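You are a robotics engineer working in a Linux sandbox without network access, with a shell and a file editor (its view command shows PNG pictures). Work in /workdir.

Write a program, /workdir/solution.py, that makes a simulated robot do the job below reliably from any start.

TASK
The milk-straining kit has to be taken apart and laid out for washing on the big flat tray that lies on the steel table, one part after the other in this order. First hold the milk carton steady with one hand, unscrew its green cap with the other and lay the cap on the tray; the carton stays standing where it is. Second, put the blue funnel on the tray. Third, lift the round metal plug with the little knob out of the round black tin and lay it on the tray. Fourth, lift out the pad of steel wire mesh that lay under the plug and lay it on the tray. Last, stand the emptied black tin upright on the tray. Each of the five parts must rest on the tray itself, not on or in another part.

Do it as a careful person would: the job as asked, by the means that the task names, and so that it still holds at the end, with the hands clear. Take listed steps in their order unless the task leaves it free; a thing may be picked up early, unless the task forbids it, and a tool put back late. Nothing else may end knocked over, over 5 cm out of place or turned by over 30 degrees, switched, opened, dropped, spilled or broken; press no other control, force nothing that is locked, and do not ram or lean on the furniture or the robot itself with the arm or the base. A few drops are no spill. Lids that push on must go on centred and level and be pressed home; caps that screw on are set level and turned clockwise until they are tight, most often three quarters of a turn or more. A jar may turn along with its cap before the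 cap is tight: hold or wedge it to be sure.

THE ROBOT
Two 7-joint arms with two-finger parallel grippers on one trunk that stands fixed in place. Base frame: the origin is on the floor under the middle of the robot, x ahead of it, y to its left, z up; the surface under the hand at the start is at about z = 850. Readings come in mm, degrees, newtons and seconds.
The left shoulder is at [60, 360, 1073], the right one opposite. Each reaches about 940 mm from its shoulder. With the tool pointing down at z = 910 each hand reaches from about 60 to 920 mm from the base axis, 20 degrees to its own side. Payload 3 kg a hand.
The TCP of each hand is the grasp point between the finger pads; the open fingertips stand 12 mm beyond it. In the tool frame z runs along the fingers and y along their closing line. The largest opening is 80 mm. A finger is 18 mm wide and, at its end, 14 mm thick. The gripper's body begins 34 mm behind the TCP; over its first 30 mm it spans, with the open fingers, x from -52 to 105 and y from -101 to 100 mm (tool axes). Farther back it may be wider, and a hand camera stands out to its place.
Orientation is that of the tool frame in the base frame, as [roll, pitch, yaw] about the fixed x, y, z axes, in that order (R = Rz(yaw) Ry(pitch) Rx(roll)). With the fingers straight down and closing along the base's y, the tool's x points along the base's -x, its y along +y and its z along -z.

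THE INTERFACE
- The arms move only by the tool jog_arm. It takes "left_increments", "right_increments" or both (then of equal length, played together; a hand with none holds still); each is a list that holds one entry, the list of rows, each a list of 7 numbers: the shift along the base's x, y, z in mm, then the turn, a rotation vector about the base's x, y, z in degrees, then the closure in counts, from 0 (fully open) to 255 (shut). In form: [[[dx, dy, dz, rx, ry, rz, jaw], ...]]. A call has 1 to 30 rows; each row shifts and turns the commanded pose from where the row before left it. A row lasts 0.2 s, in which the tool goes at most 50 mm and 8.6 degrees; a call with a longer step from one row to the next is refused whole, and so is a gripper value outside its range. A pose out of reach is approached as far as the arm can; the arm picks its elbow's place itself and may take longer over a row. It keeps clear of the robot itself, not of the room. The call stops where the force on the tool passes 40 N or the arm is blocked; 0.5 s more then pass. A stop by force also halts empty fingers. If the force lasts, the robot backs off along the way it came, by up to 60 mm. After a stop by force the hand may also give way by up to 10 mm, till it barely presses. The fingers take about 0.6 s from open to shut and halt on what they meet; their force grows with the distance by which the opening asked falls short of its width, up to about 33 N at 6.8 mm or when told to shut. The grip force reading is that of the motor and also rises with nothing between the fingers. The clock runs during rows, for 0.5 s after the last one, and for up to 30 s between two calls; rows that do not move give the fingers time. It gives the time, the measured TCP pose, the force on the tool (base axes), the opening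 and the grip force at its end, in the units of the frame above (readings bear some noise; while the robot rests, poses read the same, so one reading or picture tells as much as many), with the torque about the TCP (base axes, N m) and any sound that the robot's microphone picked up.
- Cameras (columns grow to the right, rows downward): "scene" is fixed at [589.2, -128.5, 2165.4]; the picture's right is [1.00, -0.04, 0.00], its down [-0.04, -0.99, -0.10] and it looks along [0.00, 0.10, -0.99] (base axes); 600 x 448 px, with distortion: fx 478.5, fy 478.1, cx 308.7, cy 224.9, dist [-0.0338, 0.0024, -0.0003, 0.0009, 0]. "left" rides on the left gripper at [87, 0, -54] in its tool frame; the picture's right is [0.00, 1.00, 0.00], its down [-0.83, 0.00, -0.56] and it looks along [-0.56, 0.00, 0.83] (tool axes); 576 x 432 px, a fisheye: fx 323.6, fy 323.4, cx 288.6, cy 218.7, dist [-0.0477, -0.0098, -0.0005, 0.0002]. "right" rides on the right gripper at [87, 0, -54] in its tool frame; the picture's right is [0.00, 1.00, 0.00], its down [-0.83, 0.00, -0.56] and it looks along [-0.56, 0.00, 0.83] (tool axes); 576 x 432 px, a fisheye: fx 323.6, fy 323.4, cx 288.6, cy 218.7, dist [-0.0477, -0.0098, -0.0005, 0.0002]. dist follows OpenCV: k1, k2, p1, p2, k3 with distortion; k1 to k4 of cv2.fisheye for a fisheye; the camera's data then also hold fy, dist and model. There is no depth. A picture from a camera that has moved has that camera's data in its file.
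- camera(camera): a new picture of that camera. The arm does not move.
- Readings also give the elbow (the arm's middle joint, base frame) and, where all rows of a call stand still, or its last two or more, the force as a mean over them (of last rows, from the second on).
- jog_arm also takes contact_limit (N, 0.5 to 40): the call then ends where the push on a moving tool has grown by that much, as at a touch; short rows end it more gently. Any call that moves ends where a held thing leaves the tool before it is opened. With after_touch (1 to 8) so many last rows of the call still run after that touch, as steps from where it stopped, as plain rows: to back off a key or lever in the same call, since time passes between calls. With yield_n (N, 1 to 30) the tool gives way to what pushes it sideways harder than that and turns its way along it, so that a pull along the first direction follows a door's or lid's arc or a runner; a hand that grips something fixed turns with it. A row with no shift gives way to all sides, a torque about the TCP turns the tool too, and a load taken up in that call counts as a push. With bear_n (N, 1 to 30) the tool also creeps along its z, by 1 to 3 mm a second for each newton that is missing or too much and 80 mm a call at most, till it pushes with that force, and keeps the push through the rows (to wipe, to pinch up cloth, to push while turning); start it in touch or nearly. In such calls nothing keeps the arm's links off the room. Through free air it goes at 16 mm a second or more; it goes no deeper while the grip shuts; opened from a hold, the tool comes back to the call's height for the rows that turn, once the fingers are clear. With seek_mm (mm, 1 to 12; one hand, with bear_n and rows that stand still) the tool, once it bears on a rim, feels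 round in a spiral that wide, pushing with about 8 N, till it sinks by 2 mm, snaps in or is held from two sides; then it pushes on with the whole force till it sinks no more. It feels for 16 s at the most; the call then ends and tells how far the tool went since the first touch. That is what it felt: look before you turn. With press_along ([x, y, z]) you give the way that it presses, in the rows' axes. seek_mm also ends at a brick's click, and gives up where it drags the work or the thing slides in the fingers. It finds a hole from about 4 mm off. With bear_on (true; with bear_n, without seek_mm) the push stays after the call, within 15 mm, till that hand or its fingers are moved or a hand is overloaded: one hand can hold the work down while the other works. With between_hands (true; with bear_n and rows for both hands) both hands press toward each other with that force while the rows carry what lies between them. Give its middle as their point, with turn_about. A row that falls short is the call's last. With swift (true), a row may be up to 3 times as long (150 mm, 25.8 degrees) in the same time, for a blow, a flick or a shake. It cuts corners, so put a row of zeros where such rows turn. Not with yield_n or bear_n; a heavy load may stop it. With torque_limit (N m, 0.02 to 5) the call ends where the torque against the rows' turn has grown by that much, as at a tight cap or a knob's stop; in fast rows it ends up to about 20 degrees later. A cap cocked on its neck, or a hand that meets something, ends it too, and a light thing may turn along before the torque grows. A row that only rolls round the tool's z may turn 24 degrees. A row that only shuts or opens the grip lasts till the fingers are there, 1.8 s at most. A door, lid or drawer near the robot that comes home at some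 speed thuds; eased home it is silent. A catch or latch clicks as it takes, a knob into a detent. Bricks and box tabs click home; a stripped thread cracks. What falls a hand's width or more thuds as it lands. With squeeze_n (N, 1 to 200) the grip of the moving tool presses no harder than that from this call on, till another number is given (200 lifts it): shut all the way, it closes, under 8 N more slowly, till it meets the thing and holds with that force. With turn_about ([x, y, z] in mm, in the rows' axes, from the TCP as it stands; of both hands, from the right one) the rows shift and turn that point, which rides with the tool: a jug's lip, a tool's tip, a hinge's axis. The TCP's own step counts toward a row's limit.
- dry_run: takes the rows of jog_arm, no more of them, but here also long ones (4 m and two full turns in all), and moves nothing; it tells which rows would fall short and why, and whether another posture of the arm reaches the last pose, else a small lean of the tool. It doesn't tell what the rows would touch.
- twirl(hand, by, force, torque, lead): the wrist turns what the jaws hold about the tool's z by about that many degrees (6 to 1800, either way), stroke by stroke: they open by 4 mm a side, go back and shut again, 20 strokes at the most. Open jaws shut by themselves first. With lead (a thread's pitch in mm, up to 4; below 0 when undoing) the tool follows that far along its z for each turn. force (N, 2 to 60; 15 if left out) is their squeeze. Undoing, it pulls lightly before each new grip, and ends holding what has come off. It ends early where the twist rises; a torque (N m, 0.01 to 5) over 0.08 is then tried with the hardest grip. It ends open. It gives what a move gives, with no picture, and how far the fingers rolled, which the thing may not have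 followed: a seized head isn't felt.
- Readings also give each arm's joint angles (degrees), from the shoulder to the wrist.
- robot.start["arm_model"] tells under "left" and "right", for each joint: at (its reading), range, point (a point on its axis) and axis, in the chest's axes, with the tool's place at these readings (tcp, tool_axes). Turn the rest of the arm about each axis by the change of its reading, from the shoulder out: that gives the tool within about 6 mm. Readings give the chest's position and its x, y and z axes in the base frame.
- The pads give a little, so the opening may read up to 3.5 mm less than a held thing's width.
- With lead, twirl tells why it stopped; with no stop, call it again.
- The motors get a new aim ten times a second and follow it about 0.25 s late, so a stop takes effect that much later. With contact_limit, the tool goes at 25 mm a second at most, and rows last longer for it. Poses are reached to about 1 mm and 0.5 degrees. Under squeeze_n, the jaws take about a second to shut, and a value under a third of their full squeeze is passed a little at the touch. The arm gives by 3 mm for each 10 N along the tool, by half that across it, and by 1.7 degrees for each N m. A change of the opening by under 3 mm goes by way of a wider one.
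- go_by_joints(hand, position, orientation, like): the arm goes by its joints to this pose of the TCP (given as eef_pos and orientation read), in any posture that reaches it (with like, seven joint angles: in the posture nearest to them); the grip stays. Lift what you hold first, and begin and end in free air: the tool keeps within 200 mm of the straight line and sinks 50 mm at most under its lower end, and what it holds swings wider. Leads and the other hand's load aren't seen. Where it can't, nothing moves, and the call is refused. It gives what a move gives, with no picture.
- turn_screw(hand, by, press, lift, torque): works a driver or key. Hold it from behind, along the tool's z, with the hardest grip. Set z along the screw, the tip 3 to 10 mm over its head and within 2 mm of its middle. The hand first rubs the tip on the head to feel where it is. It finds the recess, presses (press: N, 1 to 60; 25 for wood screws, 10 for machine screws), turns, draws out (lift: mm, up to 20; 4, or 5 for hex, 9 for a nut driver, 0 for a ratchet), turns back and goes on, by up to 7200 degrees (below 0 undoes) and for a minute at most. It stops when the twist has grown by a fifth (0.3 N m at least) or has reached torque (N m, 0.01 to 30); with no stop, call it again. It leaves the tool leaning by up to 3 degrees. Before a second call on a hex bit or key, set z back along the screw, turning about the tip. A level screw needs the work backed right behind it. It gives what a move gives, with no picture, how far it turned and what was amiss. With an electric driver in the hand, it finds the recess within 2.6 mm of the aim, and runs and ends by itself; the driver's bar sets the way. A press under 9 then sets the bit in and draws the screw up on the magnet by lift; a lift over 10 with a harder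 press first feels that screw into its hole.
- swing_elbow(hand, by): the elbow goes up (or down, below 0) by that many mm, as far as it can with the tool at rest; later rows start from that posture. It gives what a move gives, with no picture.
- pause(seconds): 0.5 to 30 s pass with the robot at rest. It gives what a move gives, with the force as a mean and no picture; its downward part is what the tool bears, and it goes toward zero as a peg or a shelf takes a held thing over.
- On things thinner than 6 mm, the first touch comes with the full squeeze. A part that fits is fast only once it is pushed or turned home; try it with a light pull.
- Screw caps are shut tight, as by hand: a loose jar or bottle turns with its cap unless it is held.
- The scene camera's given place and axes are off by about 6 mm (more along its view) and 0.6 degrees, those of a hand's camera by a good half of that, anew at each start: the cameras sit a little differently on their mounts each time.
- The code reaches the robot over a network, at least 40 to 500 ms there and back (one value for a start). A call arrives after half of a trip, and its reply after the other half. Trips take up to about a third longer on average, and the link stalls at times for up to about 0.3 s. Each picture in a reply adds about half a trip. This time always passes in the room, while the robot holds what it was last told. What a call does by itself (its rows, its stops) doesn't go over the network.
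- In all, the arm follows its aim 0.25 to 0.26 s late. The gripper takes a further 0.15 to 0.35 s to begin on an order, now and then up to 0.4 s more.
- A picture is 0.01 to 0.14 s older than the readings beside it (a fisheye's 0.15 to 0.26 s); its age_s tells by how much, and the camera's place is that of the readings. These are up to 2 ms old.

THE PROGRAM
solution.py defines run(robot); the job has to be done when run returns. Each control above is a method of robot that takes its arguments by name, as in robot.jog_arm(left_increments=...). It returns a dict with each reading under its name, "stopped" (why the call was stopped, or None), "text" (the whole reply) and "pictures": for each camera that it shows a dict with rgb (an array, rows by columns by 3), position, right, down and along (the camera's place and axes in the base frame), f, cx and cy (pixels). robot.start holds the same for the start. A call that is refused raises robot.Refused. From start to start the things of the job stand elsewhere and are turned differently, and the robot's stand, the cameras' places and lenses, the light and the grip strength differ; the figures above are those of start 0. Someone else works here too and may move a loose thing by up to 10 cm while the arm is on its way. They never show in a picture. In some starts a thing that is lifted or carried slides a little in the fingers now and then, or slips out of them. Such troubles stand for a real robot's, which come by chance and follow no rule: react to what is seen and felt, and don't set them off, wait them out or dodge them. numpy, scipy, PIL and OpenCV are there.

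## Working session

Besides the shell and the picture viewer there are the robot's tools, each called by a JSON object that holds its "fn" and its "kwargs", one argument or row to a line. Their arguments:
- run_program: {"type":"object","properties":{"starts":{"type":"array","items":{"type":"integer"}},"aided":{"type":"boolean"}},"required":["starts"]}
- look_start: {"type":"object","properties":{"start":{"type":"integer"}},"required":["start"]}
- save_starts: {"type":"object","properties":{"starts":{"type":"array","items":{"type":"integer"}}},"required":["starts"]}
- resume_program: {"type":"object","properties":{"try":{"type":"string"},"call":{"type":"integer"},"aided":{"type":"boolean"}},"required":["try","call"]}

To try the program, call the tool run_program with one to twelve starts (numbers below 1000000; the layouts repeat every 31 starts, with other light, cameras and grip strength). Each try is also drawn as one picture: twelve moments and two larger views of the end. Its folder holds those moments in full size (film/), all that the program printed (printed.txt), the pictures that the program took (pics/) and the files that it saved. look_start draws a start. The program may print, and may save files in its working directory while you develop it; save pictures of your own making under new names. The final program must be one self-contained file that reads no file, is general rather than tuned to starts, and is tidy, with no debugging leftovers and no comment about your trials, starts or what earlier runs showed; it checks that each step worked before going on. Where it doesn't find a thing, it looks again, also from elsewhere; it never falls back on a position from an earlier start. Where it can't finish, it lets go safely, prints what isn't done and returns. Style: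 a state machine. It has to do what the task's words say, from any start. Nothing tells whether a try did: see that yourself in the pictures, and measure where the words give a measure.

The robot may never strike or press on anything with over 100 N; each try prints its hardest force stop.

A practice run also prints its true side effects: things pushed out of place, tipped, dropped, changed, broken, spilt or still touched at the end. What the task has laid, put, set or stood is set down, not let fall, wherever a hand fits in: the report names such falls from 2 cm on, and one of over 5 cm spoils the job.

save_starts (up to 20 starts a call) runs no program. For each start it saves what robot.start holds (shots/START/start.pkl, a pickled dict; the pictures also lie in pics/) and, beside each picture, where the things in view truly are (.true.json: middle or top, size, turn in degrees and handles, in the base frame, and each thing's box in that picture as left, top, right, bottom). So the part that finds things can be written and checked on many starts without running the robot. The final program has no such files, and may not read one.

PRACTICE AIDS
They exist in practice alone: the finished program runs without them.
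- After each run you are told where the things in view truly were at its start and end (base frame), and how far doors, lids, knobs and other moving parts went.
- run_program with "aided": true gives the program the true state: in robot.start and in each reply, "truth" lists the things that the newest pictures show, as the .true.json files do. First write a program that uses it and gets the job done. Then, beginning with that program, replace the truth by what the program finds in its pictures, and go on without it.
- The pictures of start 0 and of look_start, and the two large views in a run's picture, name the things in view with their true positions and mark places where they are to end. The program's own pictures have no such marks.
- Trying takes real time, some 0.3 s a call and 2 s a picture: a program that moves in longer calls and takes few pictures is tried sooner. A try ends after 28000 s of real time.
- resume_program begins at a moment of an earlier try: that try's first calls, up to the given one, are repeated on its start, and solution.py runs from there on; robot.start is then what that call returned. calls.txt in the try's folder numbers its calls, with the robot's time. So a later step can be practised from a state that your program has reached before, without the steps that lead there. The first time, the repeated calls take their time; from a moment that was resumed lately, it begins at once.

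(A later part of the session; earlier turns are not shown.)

```bash
cd /workdir && wc -l src/*.py && cat build.sh && cat src/a_head.py src/b_arm.py
```

```text
  121 src/a_head.py
  159 src/b_arm.py
  358 src/c_see.py
  377 src/d_plan.py
  141 src/e_body.py
  561 src/f_job.py
 1717 total
#!/bin/bash
# build.sh final | build.sh [parts to drop on purpose]
cd /workdir; cat src/[a-f]_*.py > /tmp/lib.py
if [ "$1" = final ]; then cp /tmp/lib.py solution.py; else cat /tmp/lib.py dev/hook.py | sed "s/__DROP__/'$*'.split()/" > solution.py; fi
python3 -m py_compile solution.py; rm -rf __pycache__
"""Take the milk-straining kit apart and lay it out on the baking tray.

Lengths are in mm, angles in degrees, places in the base frame.  The file holds, in this order:
the sizes of the things, the model of the arms, the picture work, the planning, the motions,
and the state machine that does the job.
"""
from collections import Counter, namedtuple
from contextlib import suppress
from copy import copy
from dataclasses import dataclass, replace

import cv2
import numpy as np
from scipy import ndimage
from scipy.spatial.transform import Rotation

HANDS = ("left", "right")
OTHER = {"left": "right", "right": "left"}
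SIDE = {"left": -1, "right": 1}

TABLE = 850.0
FLOOR = TABLE + 4            # the inside of the tray, and of the tin
CLUTTER = TABLE + 82         # other kitchenware on the table is taken to be this high
TRAY_HALF = np.array([300.0, 200.0])
TRAY_TOP = TABLE + 20
CARTON_HALF = np.array([45.0, 30.5])
CARTON_SHOULDER = TABLE + 188
COLLAR = TABLE + 194         # the white ring under the cap
CAP_TOP = TABLE + 206
TIN_WALL = 100.0             # radius of the middle of the tin's wall

# Outlines of the round parts as they stand: (radius, height over the foot).
PROFILE = {
    "cap": [(13.3, 0), (13, 8), (11.5, 11)],
    "funnel": [(57.5, 0), (57.5, 8), (8.5, 70), (6, 125)],
    "plug": [(34, 1), (33, 4), (5, 10), (9, 21), (5, 27)],
    "pad": [(22, 2), (35, 11), (36, 18), (34, 25), (20, 33)],
    "tin": [(97, 0), (103, 75)],
}
PARTS = tuple(PROFILE)

# How a part lies if a fall has tipped it over: the angle of its axis from the vertical, and the heights
# on that axis of the point that then counts as its place and of the point where it is then gripped.
TIPPED = {"cap": (90, 5.5, 5.5), "funnel": (114, 38, 97), "plug": (141, 3, 3)}


class Trouble(Exception):
    """A step did not work."""


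class Slip(Trouble):
    """The robot has felt a held thing go."""


@dataclass
class Thing:
    """Where a thing is: the middle of its foot, the height it rests on, its turn, and its lean that way."""
    xy: np.ndarray
    z: float = TABLE
    yaw: float = 0.0
    lean: float = 0.0
    fallen: bool = False
    tipped: bool = False


def turn(axis, angle):
    return Rotation.from_euler(axis, angle, degrees=True).as_matrix()


def heading(angle):
    """The level unit vector(s) at this angle from the base's x."""
    return np.stack([np.cos(np.radians(angle)), np.sin(np.radians(angle))], -1)


def bearing(vector):
    vector = np.asarray(vector)
    return np.degrees(np.arctan2(vector[..., 1], vector[..., 0]))


def wrap(angle, period=360):
    return (angle + period / 2) % period - period / 2


def norm(vector):
    return np.linalg.norm(vector, axis=-1)


def local(xy, thing):
    """Level places in a thing's own axes."""
    return (np.asarray(xy) - thing.xy) @ turn("z", thing.yaw)[:2, :2]


def placed(name, thing, points):
    """Where points of an upright thing (from the middle of its foot) are as it lies now."""
    if thing.tipped:
        angle, middle, _ = TIPPED[name]
        cos, sin = heading(angle)
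        low = min((height - middle) * cos - radius * sin for radius, height in PROFILE[name])
        points = (points - np.array([0, 0, middle])) @ turn("y", angle).T - [0, 0, low]
    elif thing.lean:
        points = points @ turn("y", thing.lean).T
    return points @ turn("z", thing.yaw).T + [*thing.xy, thing.z]


def hulls(name, thing):
    """The thing as convex pieces, each a set of points; of the carton, only the green top."""
    if name == "carton":
        (a, b), top = CARTON_HALF, CARTON_SHOULDER - TABLE
        corners = [(u * a, v * (b - 1), top - drop) for u in (-1, 1) for v in (-1, 1) for drop in (0, 12)]
        return placed(name, thing, np.array([corners + [(-a, 0, top - 28), (a, 0, top - 28)]]))
    ring = heading(np.arange(0, 360, 10))
    rings = [np.c_[ring * radius, np.full(len(ring), height)] for radius, height in PROFILE[name]]
    return placed(name, thing, np.array([np.r_[a, b] for a, b in zip(rings, rings[1:])]))


def tool_axes(pose):
    """The tool's axes for poses (x, y, z, yaw, tilt, roll); zero angles point it straight down."""
    angles = np.asarray(pose, float)[..., 3:]
    return Rotation.from_euler("ZYX", angles, degrees=True).as_matrix() @ np.diag([-1.0, 1, -1])


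# ---------------------------------------------------------------------------- the arms

CAMERA_AT = np.array([87.0, 0, -54])
CAMERA_AXES = np.array([[0, 1, 0], [-0.827, 0, -0.562], [-0.562, 0, 0.827]])

# The hand as balls (x, y, z, radius) in the tool's axes: its body, block, camera and flange.
HAND_BALLS = np.array(
    [(0, y, z, 30) for y in np.linspace(-72, 72, 7) for z in (-64, -88)]
    + [(x, y, -52, 18) for x in (-10, 10) for y in (-86, 86)]
    + [(x, y, -82, 19) for x in (-12, 12) for y in (-87, 87)]
    + [(-38, 0, -55, 18), (-38, 0, -72, 18), (92, 0, -66, 21), (55, 0, -84, 12)]
    + [(0, y, -133, 25) for y in (-65, 65)]
    + [(0, 0, z, 46) for z in (-140, -180, -220)])


def fingers(opening=80):
    """Balls round the fingers, and round what lies between them."""
    half = opening / 2
    return np.array([(0, side * y, z, r) for side in (-1, 1)
                     for y, z, r in ((7, 2, 10), (half + 7, 2, 10), (half + 13, -20, 13))])


def riding(balls, tcp, axes):
    """Balls that ride on the tool, placed for each of its poses."""
    centres = np.einsum("nij,kj->nki", axes, balls[:, :3]) + tcp[:, None]
    return np.concatenate([centres, np.broadcast_to(balls[:, 3:], centres.shape[:2] + (1,))], -1)


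class Arm:
    """Kinematics and bulk of one arm; every method takes many postures at once."""

    def __init__(self, start, hand):
        model = start["arm_model"][hand]
        chest, origin = np.array(start["chest axes"]).T, np.array(start["chest position"])
        self.side = SIDE[hand]
        self.at = np.array(model["at"])
        self.low, self.high = np.array(model["range"]).T
        self.low[3] = 35         # an elbow any straighter gives no more reach, and may lock
        self.points = np.array(model["point"]) @ chest.T + origin
        self.axes = np.array(model["axis"]) @ chest.T
        self.axes /= norm(self.axes)[:, None]
        self.tcp = chest @ model["tcp"] + origin
        self.tool = Rotation.from_matrix(chest @ np.array(model["tool_axes"]).T).as_matrix()
        self.shoulder = self.points[0, :2]

    def forward(self, q):
        """The tool's place and axes, and a point and the direction of each joint."""
        q = np.atleast_2d(q)
        rot, shift = np.tile(np.eye(3), (len(q), 1, 1)), np.zeros((len(q), 3))
        points, axes = [], []
        for i in range(7):
            point, axis = rot @ self.points[i] + shift, rot @ self.axes[i]
            step = Rotation.from_rotvec(axis * np.radians(q[:, i:i + 1] - self.at[i])).as_matrix()
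            rot, shift = step @ rot, np.einsum("nij,nj->ni", step, shift - point) + point
            points.append(point)
            axes.append(axis)
        return rot @ self.tcp + shift, rot @ self.tool, np.stack(points, 1), np.stack(axes, 1)

    def inverse(self, tcp, axes, seed, rounds=24):
        """Postures near the seeds, and how far each keeps off the joints' ends (-99: no solution)."""
        q = np.clip(np.atleast_2d(seed), self.low + 1, self.high - 1)
        for i in range(rounds + 1):
            at, rot, points, joints = self.forward(q)
            twist = Rotation.from_matrix(axes @ rot.transpose(0, 2, 1)).as_rotvec()
            error = np.concatenate([(tcp - at) / 300, twist], 1)
            if i == rounds:
                break
            jac_t = np.concatenate([np.cross(joints, at[:, None] - points) / 300, joints], 2)
            jac = jac_t.transpose(0, 2, 1)
            solve = jac_t @ np.linalg.inv(jac @ jac_t + 2e-3 * np.eye(6))
            ease = np.clip(self.low + 20 - q, 0, 20) - np.clip(q - self.high + 20, 0, 20)
            ease *= 0.004 * (i < rounds - 6)
            step = np.einsum("nij,nj->ni", solve, error - np.einsum("nij,nj->ni", jac, ease)) + ease
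            step *= np.minimum(1, 0.4 / (np.abs(step).max(1, keepdims=True) + 1e-9))
            q = np.clip(q + np.degrees(step), self.low + 1, self.high - 1)
        slack = np.minimum(q - self.low, self.high - q).min(1)
        return q, np.where(norm(error) < 0.006, slack, -99)

    def upright(self, poses):
        """The elbow-up postures for poses with the fingers more or less down, as inverse gives."""
        poses = np.atleast_2d(poses)
        out = poses[:, :2] - self.shoulder
        seed = np.zeros((len(poses), 7))
        seed[:, 0] = self.side * bearing(out)
        seed[:, 1] = np.interp(norm(out), [300, 800], [-30, 50])
        seed[:, 3] = np.interp(norm(out), [300, 800], [160, 50])
        seed[:, 5] = 180 - seed[:, 1] - seed[:, 3]
        seed[:, 6] = seed[:, 0] - self.side * poses[:, 3]
        q, slack = self.inverse(poses[:, :3], tool_axes(poses), seed)
        twisted = np.minimum(seed[:, 6] - self.low[6], self.high[6] - seed[:, 6])
        return q, np.where(np.abs(q[:, 2]) < 35, np.minimum(slack, twisted), -99)

    def links(self, q):
        """Balls round the arm from the shoulder to the wrist."""
        _, _, points, axes = self.forward(q)
        shoulder, upper, elbow, wrist = (points[:, i] for i in (0, 2, 3, 4))
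        along = axes[:, 4] * np.sign(np.sum(axes[:, 4] * (wrist - elbow), 1))[:, None]
        bulge = self.side * axes[:, 5]
        balls = [(shoulder + (upper - shoulder) * t, 68) for t in (0, 0.3, 0.6, 0.85)]
        balls += [(elbow + axes[:, 3] * d, 64) for d in (-50, 50)]
        balls += [(wrist - along * d + bulge * b, r) for d, b, r in (
            (330, 0, 64), (265, 0, 62), (205, 15, 60), (150, 60, 45), (100, 78, 42), (50, 85, 45),
            (0, 80, 54), (0, 0, 58))]
        balls.append((wrist + (points[:, 6] - wrist) * 0.3, 52))
        return np.stack([np.c_[c, np.full(len(c), r)] for c, r in balls], 1)

    def bulk(self, q, load=None, opening=80):
        """Balls round the arm, then round its hand, then round the load if it has one."""
        tcp, axes, _, _ = self.forward(q)
        balls = np.concatenate([HAND_BALLS, fingers(opening), *([load.balls] if load else [])])
        return np.concatenate([self.links(q), riding(balls, tcp, axes)], 1)


# ---------------------------------------------------------------------------- clearance

# Parts that narrow toward the top, as stacked discs (radius, top); the funnel's lowest covers its tab.
STEPS = {"funnel": ((78, 5), (58, 20), (44, 40), (28, 62), (10, 125)), "plug": ((34, 7), (10, 27))}


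def blocks(things):
    """The things as upright blocks with round corners: x, y, yaw, half sizes, radius, top."""
    rows = []
    for name, thing in things.items():
        if name == "tray":
            for angle, (out, length) in zip(thing.yaw + np.arange(0, 360, 90), [TRAY_HALF, TRAY_HALF[::-1]] * 2):
                rows.append([*(thing.xy + (out - 5) * heading(angle)), angle, 5, length, 0, TRAY_TOP])
        elif name == "carton":
            rows.append([*thing.xy, thing.yaw, *CARTON_HALF, 0, CAP_TOP - 12])
            rows.append([*thing.xy, 0, 0, 0, 15, CAP_TOP])
        elif name in STEPS and not thing.tipped:
            rows += [[*thing.xy, 0, 0, 0, radius, thing.z + top] for radius, top in STEPS[name]]
        else:
            points = hulls(name, thing)
            rows.append([*thing.xy, 0, 0, 0, norm(points[..., :2] - thing.xy).max(), points[..., 2].max()])
    return np.array(rows).reshape(-1, 7)


def level_gap(balls, solids):
    """The level distance from each ball's centre to each block (below 0 over it)."""
    dx, dy = balls[..., 0, None] - solids[:, 0], balls[..., 1, None] - solids[:, 1]
    cos, sin = heading(solids[:, 2]).T
    u, v = np.abs(dx * cos + dy * sin) - solids[:, 3], np.abs(dy * cos - dx * sin) - solids[:, 4]
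    return (np.hypot(np.maximum(u, 0), np.maximum(v, 0)) + np.minimum(np.maximum(u, v), 0)
            - solids[:, 5])


def gap(balls, solids):
    """For each set of balls, the least free distance to the blocks."""
    side, up = level_gap(balls, solids), balls[..., 2, None] - solids[:, 6]
    free = np.hypot(np.maximum(side, 0), np.maximum(up, 0)) + np.minimum(np.maximum(side, up), 0)
    return (free - balls[..., 3, None]).min((-1, -2), initial=999)


def apart(balls, others):
    """For each set of balls, the least free distance to one other set."""
    free = norm(balls[..., None, :3] - others[:, :3]) - balls[..., 3, None] - others[:, 3]
    return free.min((-1, -2))
```

```bash
cd /workdir && cat src/c_see.py
```

```text
# ---------------------------------------------------------------------------- pictures

Fit = namedtuple("Fit", "score seen thing")
NO_FIT = Fit(0.0, 0.0, None)

# The outline of an open finger's black pad, as the camera sees it on the tool's plane x = 9.
PAD_OUTLINE = np.array([(40.6, -14.3), (49.2, -5.8), (49.2, 9.7), (39.6, 9.7), (37.1, 5.7),
                        (34.1, 1.7), (33.1, -3.3), (33.1, -14.3)])
WORK_AREA = (np.array([720.0, -80.0]), 620)     # middle and half width of what is searched


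def best_of(fits):
    return max(fits, key=lambda found: found.score, default=NO_FIT)


def lens(picture, points):
    """Pixels of points that are given in the axes of the picture's camera."""
    radius = np.hypot(points[..., 0], points[..., 1]) + 1e-9
    if picture["model"] == "fisheye":
        spread, terms = np.arctan2(radius, points[..., 2]), picture["dist"]
    else:
        spread, terms = radius / points[..., 2], picture["dist"][:2]
    scale = spread * np.polyval([*terms[::-1], 1], spread ** 2) / radius
    return np.stack([picture["f"] * points[..., 0] * scale + picture["cx"],
                     picture["fy"] * points[..., 1] * scale + picture["cy"]], -1).astype(np.float32)


def sample(image, pixels):
    return cv2.remap(image, pixels[..., 0], pixels[..., 1], cv2.INTER_LINEAR)


def blur(image, sigma):
    return cv2.GaussianBlur(image.astype(np.float32), (0, 0), sigma)


def square(half, step):
    """The offsets of a square grid; columns run along x and rows along y."""
    ticks = np.arange(-round(half / step), round(half / step) + 1) * step
    return np.stack(np.meshgrid(ticks, ticks), -1)


def drawn(outlines, half, step):
    """Convex outlines (point sets round the origin), filled in on such a grid."""
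    n = round(half / step)
    image = np.zeros((2 * n + 1, 2 * n + 1), np.uint8)
    for points in outlines:
        hull = cv2.convexHull(np.round((points / step + n) * 16).astype(np.int32))
        cv2.fillConvexPoly(image, hull, 255, shift=4)
    return image / np.float32(255)


def slopes(image, sigma):
    smooth = blur(image, sigma)
    return cv2.Sobel(smooth, -1, 1, 0, scale=1 / 8) + 1j * cv2.Sobel(smooth, -1, 0, 1, scale=1 / 8)


def edges(image, valid, sigma, contrast):
    """Edge directions as complex numbers whose size nears 1 where the step passes the contrast."""
    slope = slopes(image, sigma) * sigma * 2.5
    if slope.ndim == 3:          # of several colours; which side is the brighter is lost
        slope = np.sqrt(np.mean(slope ** 2, -1))
    usable = blur(valid, sigma) > 0.97
    return slope / np.sqrt(np.abs(slope) ** 2 + contrast ** 2) * usable, usable


def agreement(field, kernel):
    """How well a kernel of edge directions agrees with a field of them, at every shift."""
    return sum(cv2.matchTemplate(np.float32(part(field)), np.float32(part(kernel)), cv2.TM_CCORR)
               for part in (np.real, np.imag)) / np.abs(kernel).sum()


def doubled(field):
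    """Edge directions regardless of which side is the brighter."""
    return field ** 2 / (np.abs(field) + 1e-6)


def peak(scores):
    """The best score, its cell, and its offset from the middle in fractions of cells."""
    row, col = np.unravel_index(scores.argmax(), scores.shape)
    offset = np.array([col, row]) - (np.array(scores.shape[::-1]) - 1) / 2
    for i, (line, at) in enumerate(((scores[row], col), (scores[:, col], row))):
        if 0 < at < len(line) - 1:
            a, b, c = line[at - 1:at + 2]
            offset[i] += 0.5 * (a - c) / min(a - 2 * b + c, -1e-9)
    return float(scores[row, col]), (row, col), offset


def mount_error(picture):
    """How far the camera sits off its given place (tool axes), judged by the open fingers."""
    grid, rays, spots = square(26, 0.25), [], []
    middle = np.array([42.0, -2.0])
    kernel = slopes(drawn([PAD_OUTLINE - middle], 15, 0.25), 1.5)
    for side in (-1, 1):
        plane = np.dstack([np.full(grid.shape[:2], 9), (grid + middle) * [side, 1]])
        patch = sample(picture["rgb"], lens(picture, (plane - CAMERA_AT) @ CAMERA_AXES.T))
        dark = -np.log(patch.mean(2) + 8)
        score, _, offset = peak(agreement(edges(dark, np.ones_like(dark), 2, 0.4)[0], kernel))
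        if score < 0.4:
            return None
        rays.append(np.r_[9, (middle + offset * 0.25) * [side, 1]] - CAMERA_AT)
        spots.append(np.r_[9, middle * [side, 1]])
    across = [np.eye(3) - np.outer(ray, ray) / (ray @ ray) for ray in rays]
    return np.linalg.solve(sum(across), sum(a @ s for a, s in zip(across, spots))) - CAMERA_AT


class View:
    """A picture, with the balls of the robot that hide a part of it."""

    def __init__(self, picture, hiding, gains=1):
        self.picture, self.hiding = picture, hiding
        self.axes = np.array([picture["right"], picture["down"], picture["along"]])
        self.eye = np.array(picture["position"])
        self.rgb = picture["rgb"].astype(np.float32) * np.float32(gains)
        self.free = np.ones(self.rgb.shape[:2], np.float32)

    def flat(self, feature, xy, z, half, step):
        """A feature of the picture, laid on the level z round xy, and where it can be used."""
        grid = square(half, step)
        rays = np.dstack([grid + xy, np.full(grid.shape[:2], z)]) - self.eye
        pixels = lens(self.picture, rays @ self.axes.T)
        valid = sample(self.free, pixels) > 0.99
        rays = np.float32(rays / norm(rays)[..., None])
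        for ball in self.hiding:
            to = ball[:3] - self.eye
            valid &= rays @ np.float32(to) < np.sqrt(max(to @ to - ball[3] ** 2, 0))
        return sample(feature(self.rgb), pixels), valid

    def without(self, ball):
        """The same view, less what this ball covers."""
        view = copy(self)
        view.hiding = np.r_[self.hiding, [ball]]
        return view

    def cast(self, points, z):
        """Where points appear on the level z."""
        return self.eye[:2] + (points[:, :2] - self.eye[:2]) * (
            (self.eye[2] - z) / np.maximum(self.eye[2] - points[:, 2:], 1))


class HandView(View):
    """A hand camera's picture, less its dark corners and the hand's own fingers."""

    def __init__(self, picture, hiding, gains, error, opening):
        super().__init__(picture, hiding, gains)
        self.eye += self.axes.T @ CAMERA_AXES @ error
        self.free[:] = 0
        cv2.circle(self.free, (round(picture["cx"]), round(picture["cy"])), round(picture["f"] * 0.99), 1, -1)

        def pixels(points):
            seen = (np.array(points, float) - CAMERA_AT - error) @ CAMERA_AXES.T
            return np.round(lens(picture, seen)).astype(np.int32)

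        for side in (-1, 1):
            for section in (((-1, 12), (16, 12), (-1, -7), (16, -7)),
                            ((7, -4), (16, -4), (5, -36), (29, -20), (29, -36))):
                finger = [(x, side * (opening / 2 + y), z) for y, z in section for x in (-11, 11)]
                cv2.fillConvexPoly(self.free, cv2.convexHull(pixels(finger)), 0)
        body = pixels([(18, y, -31) for y in np.linspace(-160, 160, 17)])
        cv2.fillPoly(self.free, [np.r_[body, [[999, 999], [-999, 999]]].astype(np.int32)], 0)


def grey_gains(view):
    """Gains that make the steel in front of the robot grey."""
    rgb, valid = view.flat(np.asarray, np.array([750, 0]), TABLE, 300, 6)
    steel = rgb[valid] + 1
    return np.median(steel.mean(1, keepdims=True) / steel, 0)


def greenness(rgb):
    return (rgb[..., 1] - np.maximum(rgb[..., 0], rgb[..., 2])) / (rgb[..., 1] + 8)


def blueness(rgb):
    return (rgb[..., 2] - rgb[..., :2].mean(-1)) / (rgb[..., 2] + 8)


def brownness(rgb):
    red, green, blue = np.moveaxis(rgb, -1, 0)
    return (red - blue) / (red + 8) * (green > blue) * (red > 1.2 * green)


def colours(rgb):
    return np.log(rgb + 8)


def lightness(rgb):
    return np.log(rgb.mean(-1) + 8)


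def darkness(rgb):
    return -lightness(rgb)


def roughness(rgb):
    light = lightness(rgb)
    return np.log(blur(cv2.medianBlur(np.abs(light - blur(light, 2)), 5), 1.5) + 0.03)


# How each thing stands out: (feature, its step at the outline, height of the outline, half size).
LOOKS = {
    "carton": (greenness, 0.25, CARTON_SHOULDER - TABLE, 75),
    "cap": (greenness, 0.25, 8, 25),
    "funnel": (blueness, 0.25, 8, 110),
    "plug": (colours, 0.15, 3, 50),
    "pad": (roughness, 0.4, 18, 80),
    "tin": (darkness, 0.4, 75, 150),
}


def scale_for(view, name, thing, reach):
    """The level on which a thing's outline is looked for, and the size of a cell there."""
    _, _, height, size = LOOKS[name]
    level = hulls(name, thing)[..., 2].max() / 2 + thing.z / 2 if thing.tipped else thing.z + height
    return level, max(norm(np.r_[thing.xy, level] - view.eye) / 330, (size + reach) / 140, size / 45, 0.9)


def silhouette(view, name, thing, level, step):
    return drawn([view.cast(piece, level) - thing.xy for piece in hulls(name, thing)], LOOKS[name][3], step)


def fit(view, name, guess, reach, turns=(0,)):
    """The place near the guess, and the turn among those given, where the outline fits best."""
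    feature, contrast, _, size = LOOKS[name]
    level, step = scale_for(view, name, guess, reach)
    field, usable = edges(*view.flat(feature, guess.xy, level, size + reach, step), 1.3, contrast)
    sides = doubled if name == "plug" else np.asarray       # a mirror may be the brighter or the darker
    best = NO_FIT
    for angle in turns:
        thing = replace(guess, yaw=guess.yaw + angle)
        kernel = slopes(silhouette(view, name, thing, level, step), 0.8)
        score, (row, col), offset = peak(agreement(sides(field), sides(kernel)))
        if score > best.score:
            weight = np.abs(kernel)
            seen = (usable[row:row + len(weight), col:col + len(weight)] * weight).sum() / weight.sum()
            thing.xy = guess.xy + offset * step
            best = Fit(score, seen, thing)
    return best


def plug_flaws(view, plug, score):
    """What speaks against a fit of the plug: gaps in its outline, mesh, colour, an underside not black."""
    feature, contrast, _, size = LOOKS["plug"]
    level, step = scale_for(view, "plug", plug, 0)
    shape = silhouette(view, "plug", plug, level, step)
    rgb, valid = view.flat(np.asarray, plug.xy, level, size, step)
    field, usable = edges(feature(rgb), valid, 1.3, contrast)
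    kernel = slopes(shape, 0.8)
    sector = (np.angle(kernel, deg=True) // 30 % 12).astype(int).ravel()
    whole, seen, found = (np.bincount(sector, part.ravel(), 12) for part in (
        np.abs(kernel), np.abs(kernel) * usable, (doubled(field) * doubled(kernel).conj()).real))
    arcs = np.sort(found[seen > whole / 2] / seen[seen > whole / 2])
    within, around = usable & (blur(shape, 3 / step) > 0.97), usable & (blur(shape, 6 / step) > 0.03)
    if len(arcs) < 4 or not within.any():
        return score
    gaps = score - arcs[:len(arcs) // 2].mean()
    grain = np.median(view.flat(roughness, plug.xy, level, size, step)[0][within]) + 2.4
    colour = np.mean(np.maximum(greenness(rgb), blueness(rgb))[around] > 0.2) - 0.08
    light = np.median(lightness(rgb)[within]) - np.percentile(lightness(view.rgb), 75) + 0.7
    return np.maximum([gaps, grain, colour, light * plug.tipped], 0) @ [0.5, 0.7, 3, 0.5]


def refine(view, name, guess, reach):
    """Fit from coarse to fine; the score is that of the part of the outline in view."""
    if name == "carton":
        turns = range(-90, 90, 6), range(-6, 7, 2), np.arange(-2, 2.1, 0.5)
    elif guess.tipped:
        turns = range(-180, 180, 15), range(-15, 16, 5), range(-4, 5, 2)
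    else:
        turns = [(0,)] * 3
    for distance, angles in zip((reach, 12, 4), turns):
        found = fit(view, name, guess, distance, angles)
        if found.seen < 0.3:
            return NO_FIT
        guess = found.thing
    score = found.score / max(found.seen, 0.6)
    if name == "plug":
        score -= plug_flaws(view, guess, score)
    return Fit(score - 0.04 * guess.tipped, found.seen, guess)


def recognise(view, name, guess, reach):
    """As refine, but a part that has had a fall may lie either way."""
    ways = (False, True) if guess.fallen and name in TIPPED else (False,)
    return best_of(refine(view, name, replace(guess, tipped=way), reach) for way in ways)


# The colours by which things are found from afar: (feature, its least value, least area).
PATCHES = {"carton": (greenness, 0.2, 2500), "funnel": (blueness, 0.3, 2500),
           "tin": (brownness, 0.22, 2500)}


def search(view, name, fallen=False):
    """The best fit at any patch of the thing's colour; for a small thing, all round the camera."""
    if name not in PATCHES:
        return best_of(recognise(view, name, Thing(view.eye[:2] + offset, fallen=fallen), 85)
                       for offset in square(300, 150).reshape(-1, 2))
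    feature, least, area = PATCHES[name]
    level = TABLE + (4 if name == "tin" else LOOKS[name][2])
    image, valid = view.flat(feature, WORK_AREA[0], level, WORK_AREA[1], 4)
    labels, count = ndimage.label(ndimage.binary_closing((blur(image, 1) > least) & valid))
    sizes = np.bincount(labels.ravel(), minlength=count + 1)[1:] * 16
    places = square(WORK_AREA[1], 4) + WORK_AREA[0]
    return best_of(recognise(view, name, Thing(places[labels == i + 1].mean(0), fallen=fallen), 70)
                   for i in np.argsort(-sizes)[:4] if sizes[i] > area)


def capped(view, carton):
    """Whether the green cap sits on the carton's white neck."""
    green, valid = view.flat(greenness, carton.xy, CAP_TOP, 6, 1)
    return (green[valid] > 0.15).sum() >= 0.6 * valid.sum()


def fit_tray(views, middle, reach, yaws, step):
    """Where the tray's rim fits best on the straight edges of all the views."""
    size = norm(TRAY_HALF) + 10
    field, weight = 0, 0
    for view in views:
        light, valid = view.flat(lightness, middle, TRAY_TOP - 4, size + reach, step / 2)
        directions, usable = edges(light, valid, 1.2, 0.06)
        field, weight = field + doubled(directions), weight + usable
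    field = field / np.maximum(weight, 1)
    field = (blur(field.real, 1.5) + 1j * blur(field.imag, 1.5))[::2, ::2]
    corners = (TRAY_HALF - 4) * [(1, 1), (1, -1), (-1, -1), (-1, 1)]
    best = NO_FIT
    for yaw in yaws:
        kernel = doubled(slopes(drawn([corners @ turn("z", yaw)[:2, :2].T], size, step), 0.9))
        score, _, offset = peak(agreement(field, kernel))
        if score > best.score:
            best = Fit(score, 1.0, Thing(middle + offset * step, TABLE, yaw))
    return best


def search_tray(views):
    rough = fit_tray(views, np.array([850.0, -80.0]), 320, range(0, 180, 2), 6)
    if rough.thing is None:
        return NO_FIT
    return fit_tray(views, rough.thing.xy, 16, rough.thing.yaw + np.arange(-2, 2.1, 0.5), 4)


def tray_shift(before, now, tray):
    """The shift and turn of the tray's rim between two views of the fixed camera; None if it has stayed."""
    step, size, reach = 4, norm(TRAY_HALF) + 30, 120
    light, valid = before.flat(lightness, tray.xy, TRAY_TOP - 4, size, step)
    valid &= np.abs((np.abs(local(square(size, step) + tray.xy, tray)) - TRAY_HALF).max(-1)) < 32
    field = doubled(edges(*now.flat(lightness, tray.xy, TRAY_TOP - 4, size + reach, step), 1, 0.06)[0])
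    fits = []
    for twist in range(-30, 31, 2):
        rotation = cv2.getRotationMatrix2D([len(light) // 2] * 2, -twist, 1)
        turned = [cv2.warpAffine(np.float32(image), rotation, light.shape) for image in (light, valid)]
        scores = agreement(field, doubled(edges(*turned, 1, 0.06)[0]) + 1e-9)
        score, _, offset = peak(scores)
        fits.append((score, offset * step, twist))
        if twist == 0:
            stayed = scores[reach // step, reach // step]
    score, shift, twist = max(fits, key=lambda found: found[0])
    return (shift, twist) if score > 1.25 * stayed + 0.03 else None
```

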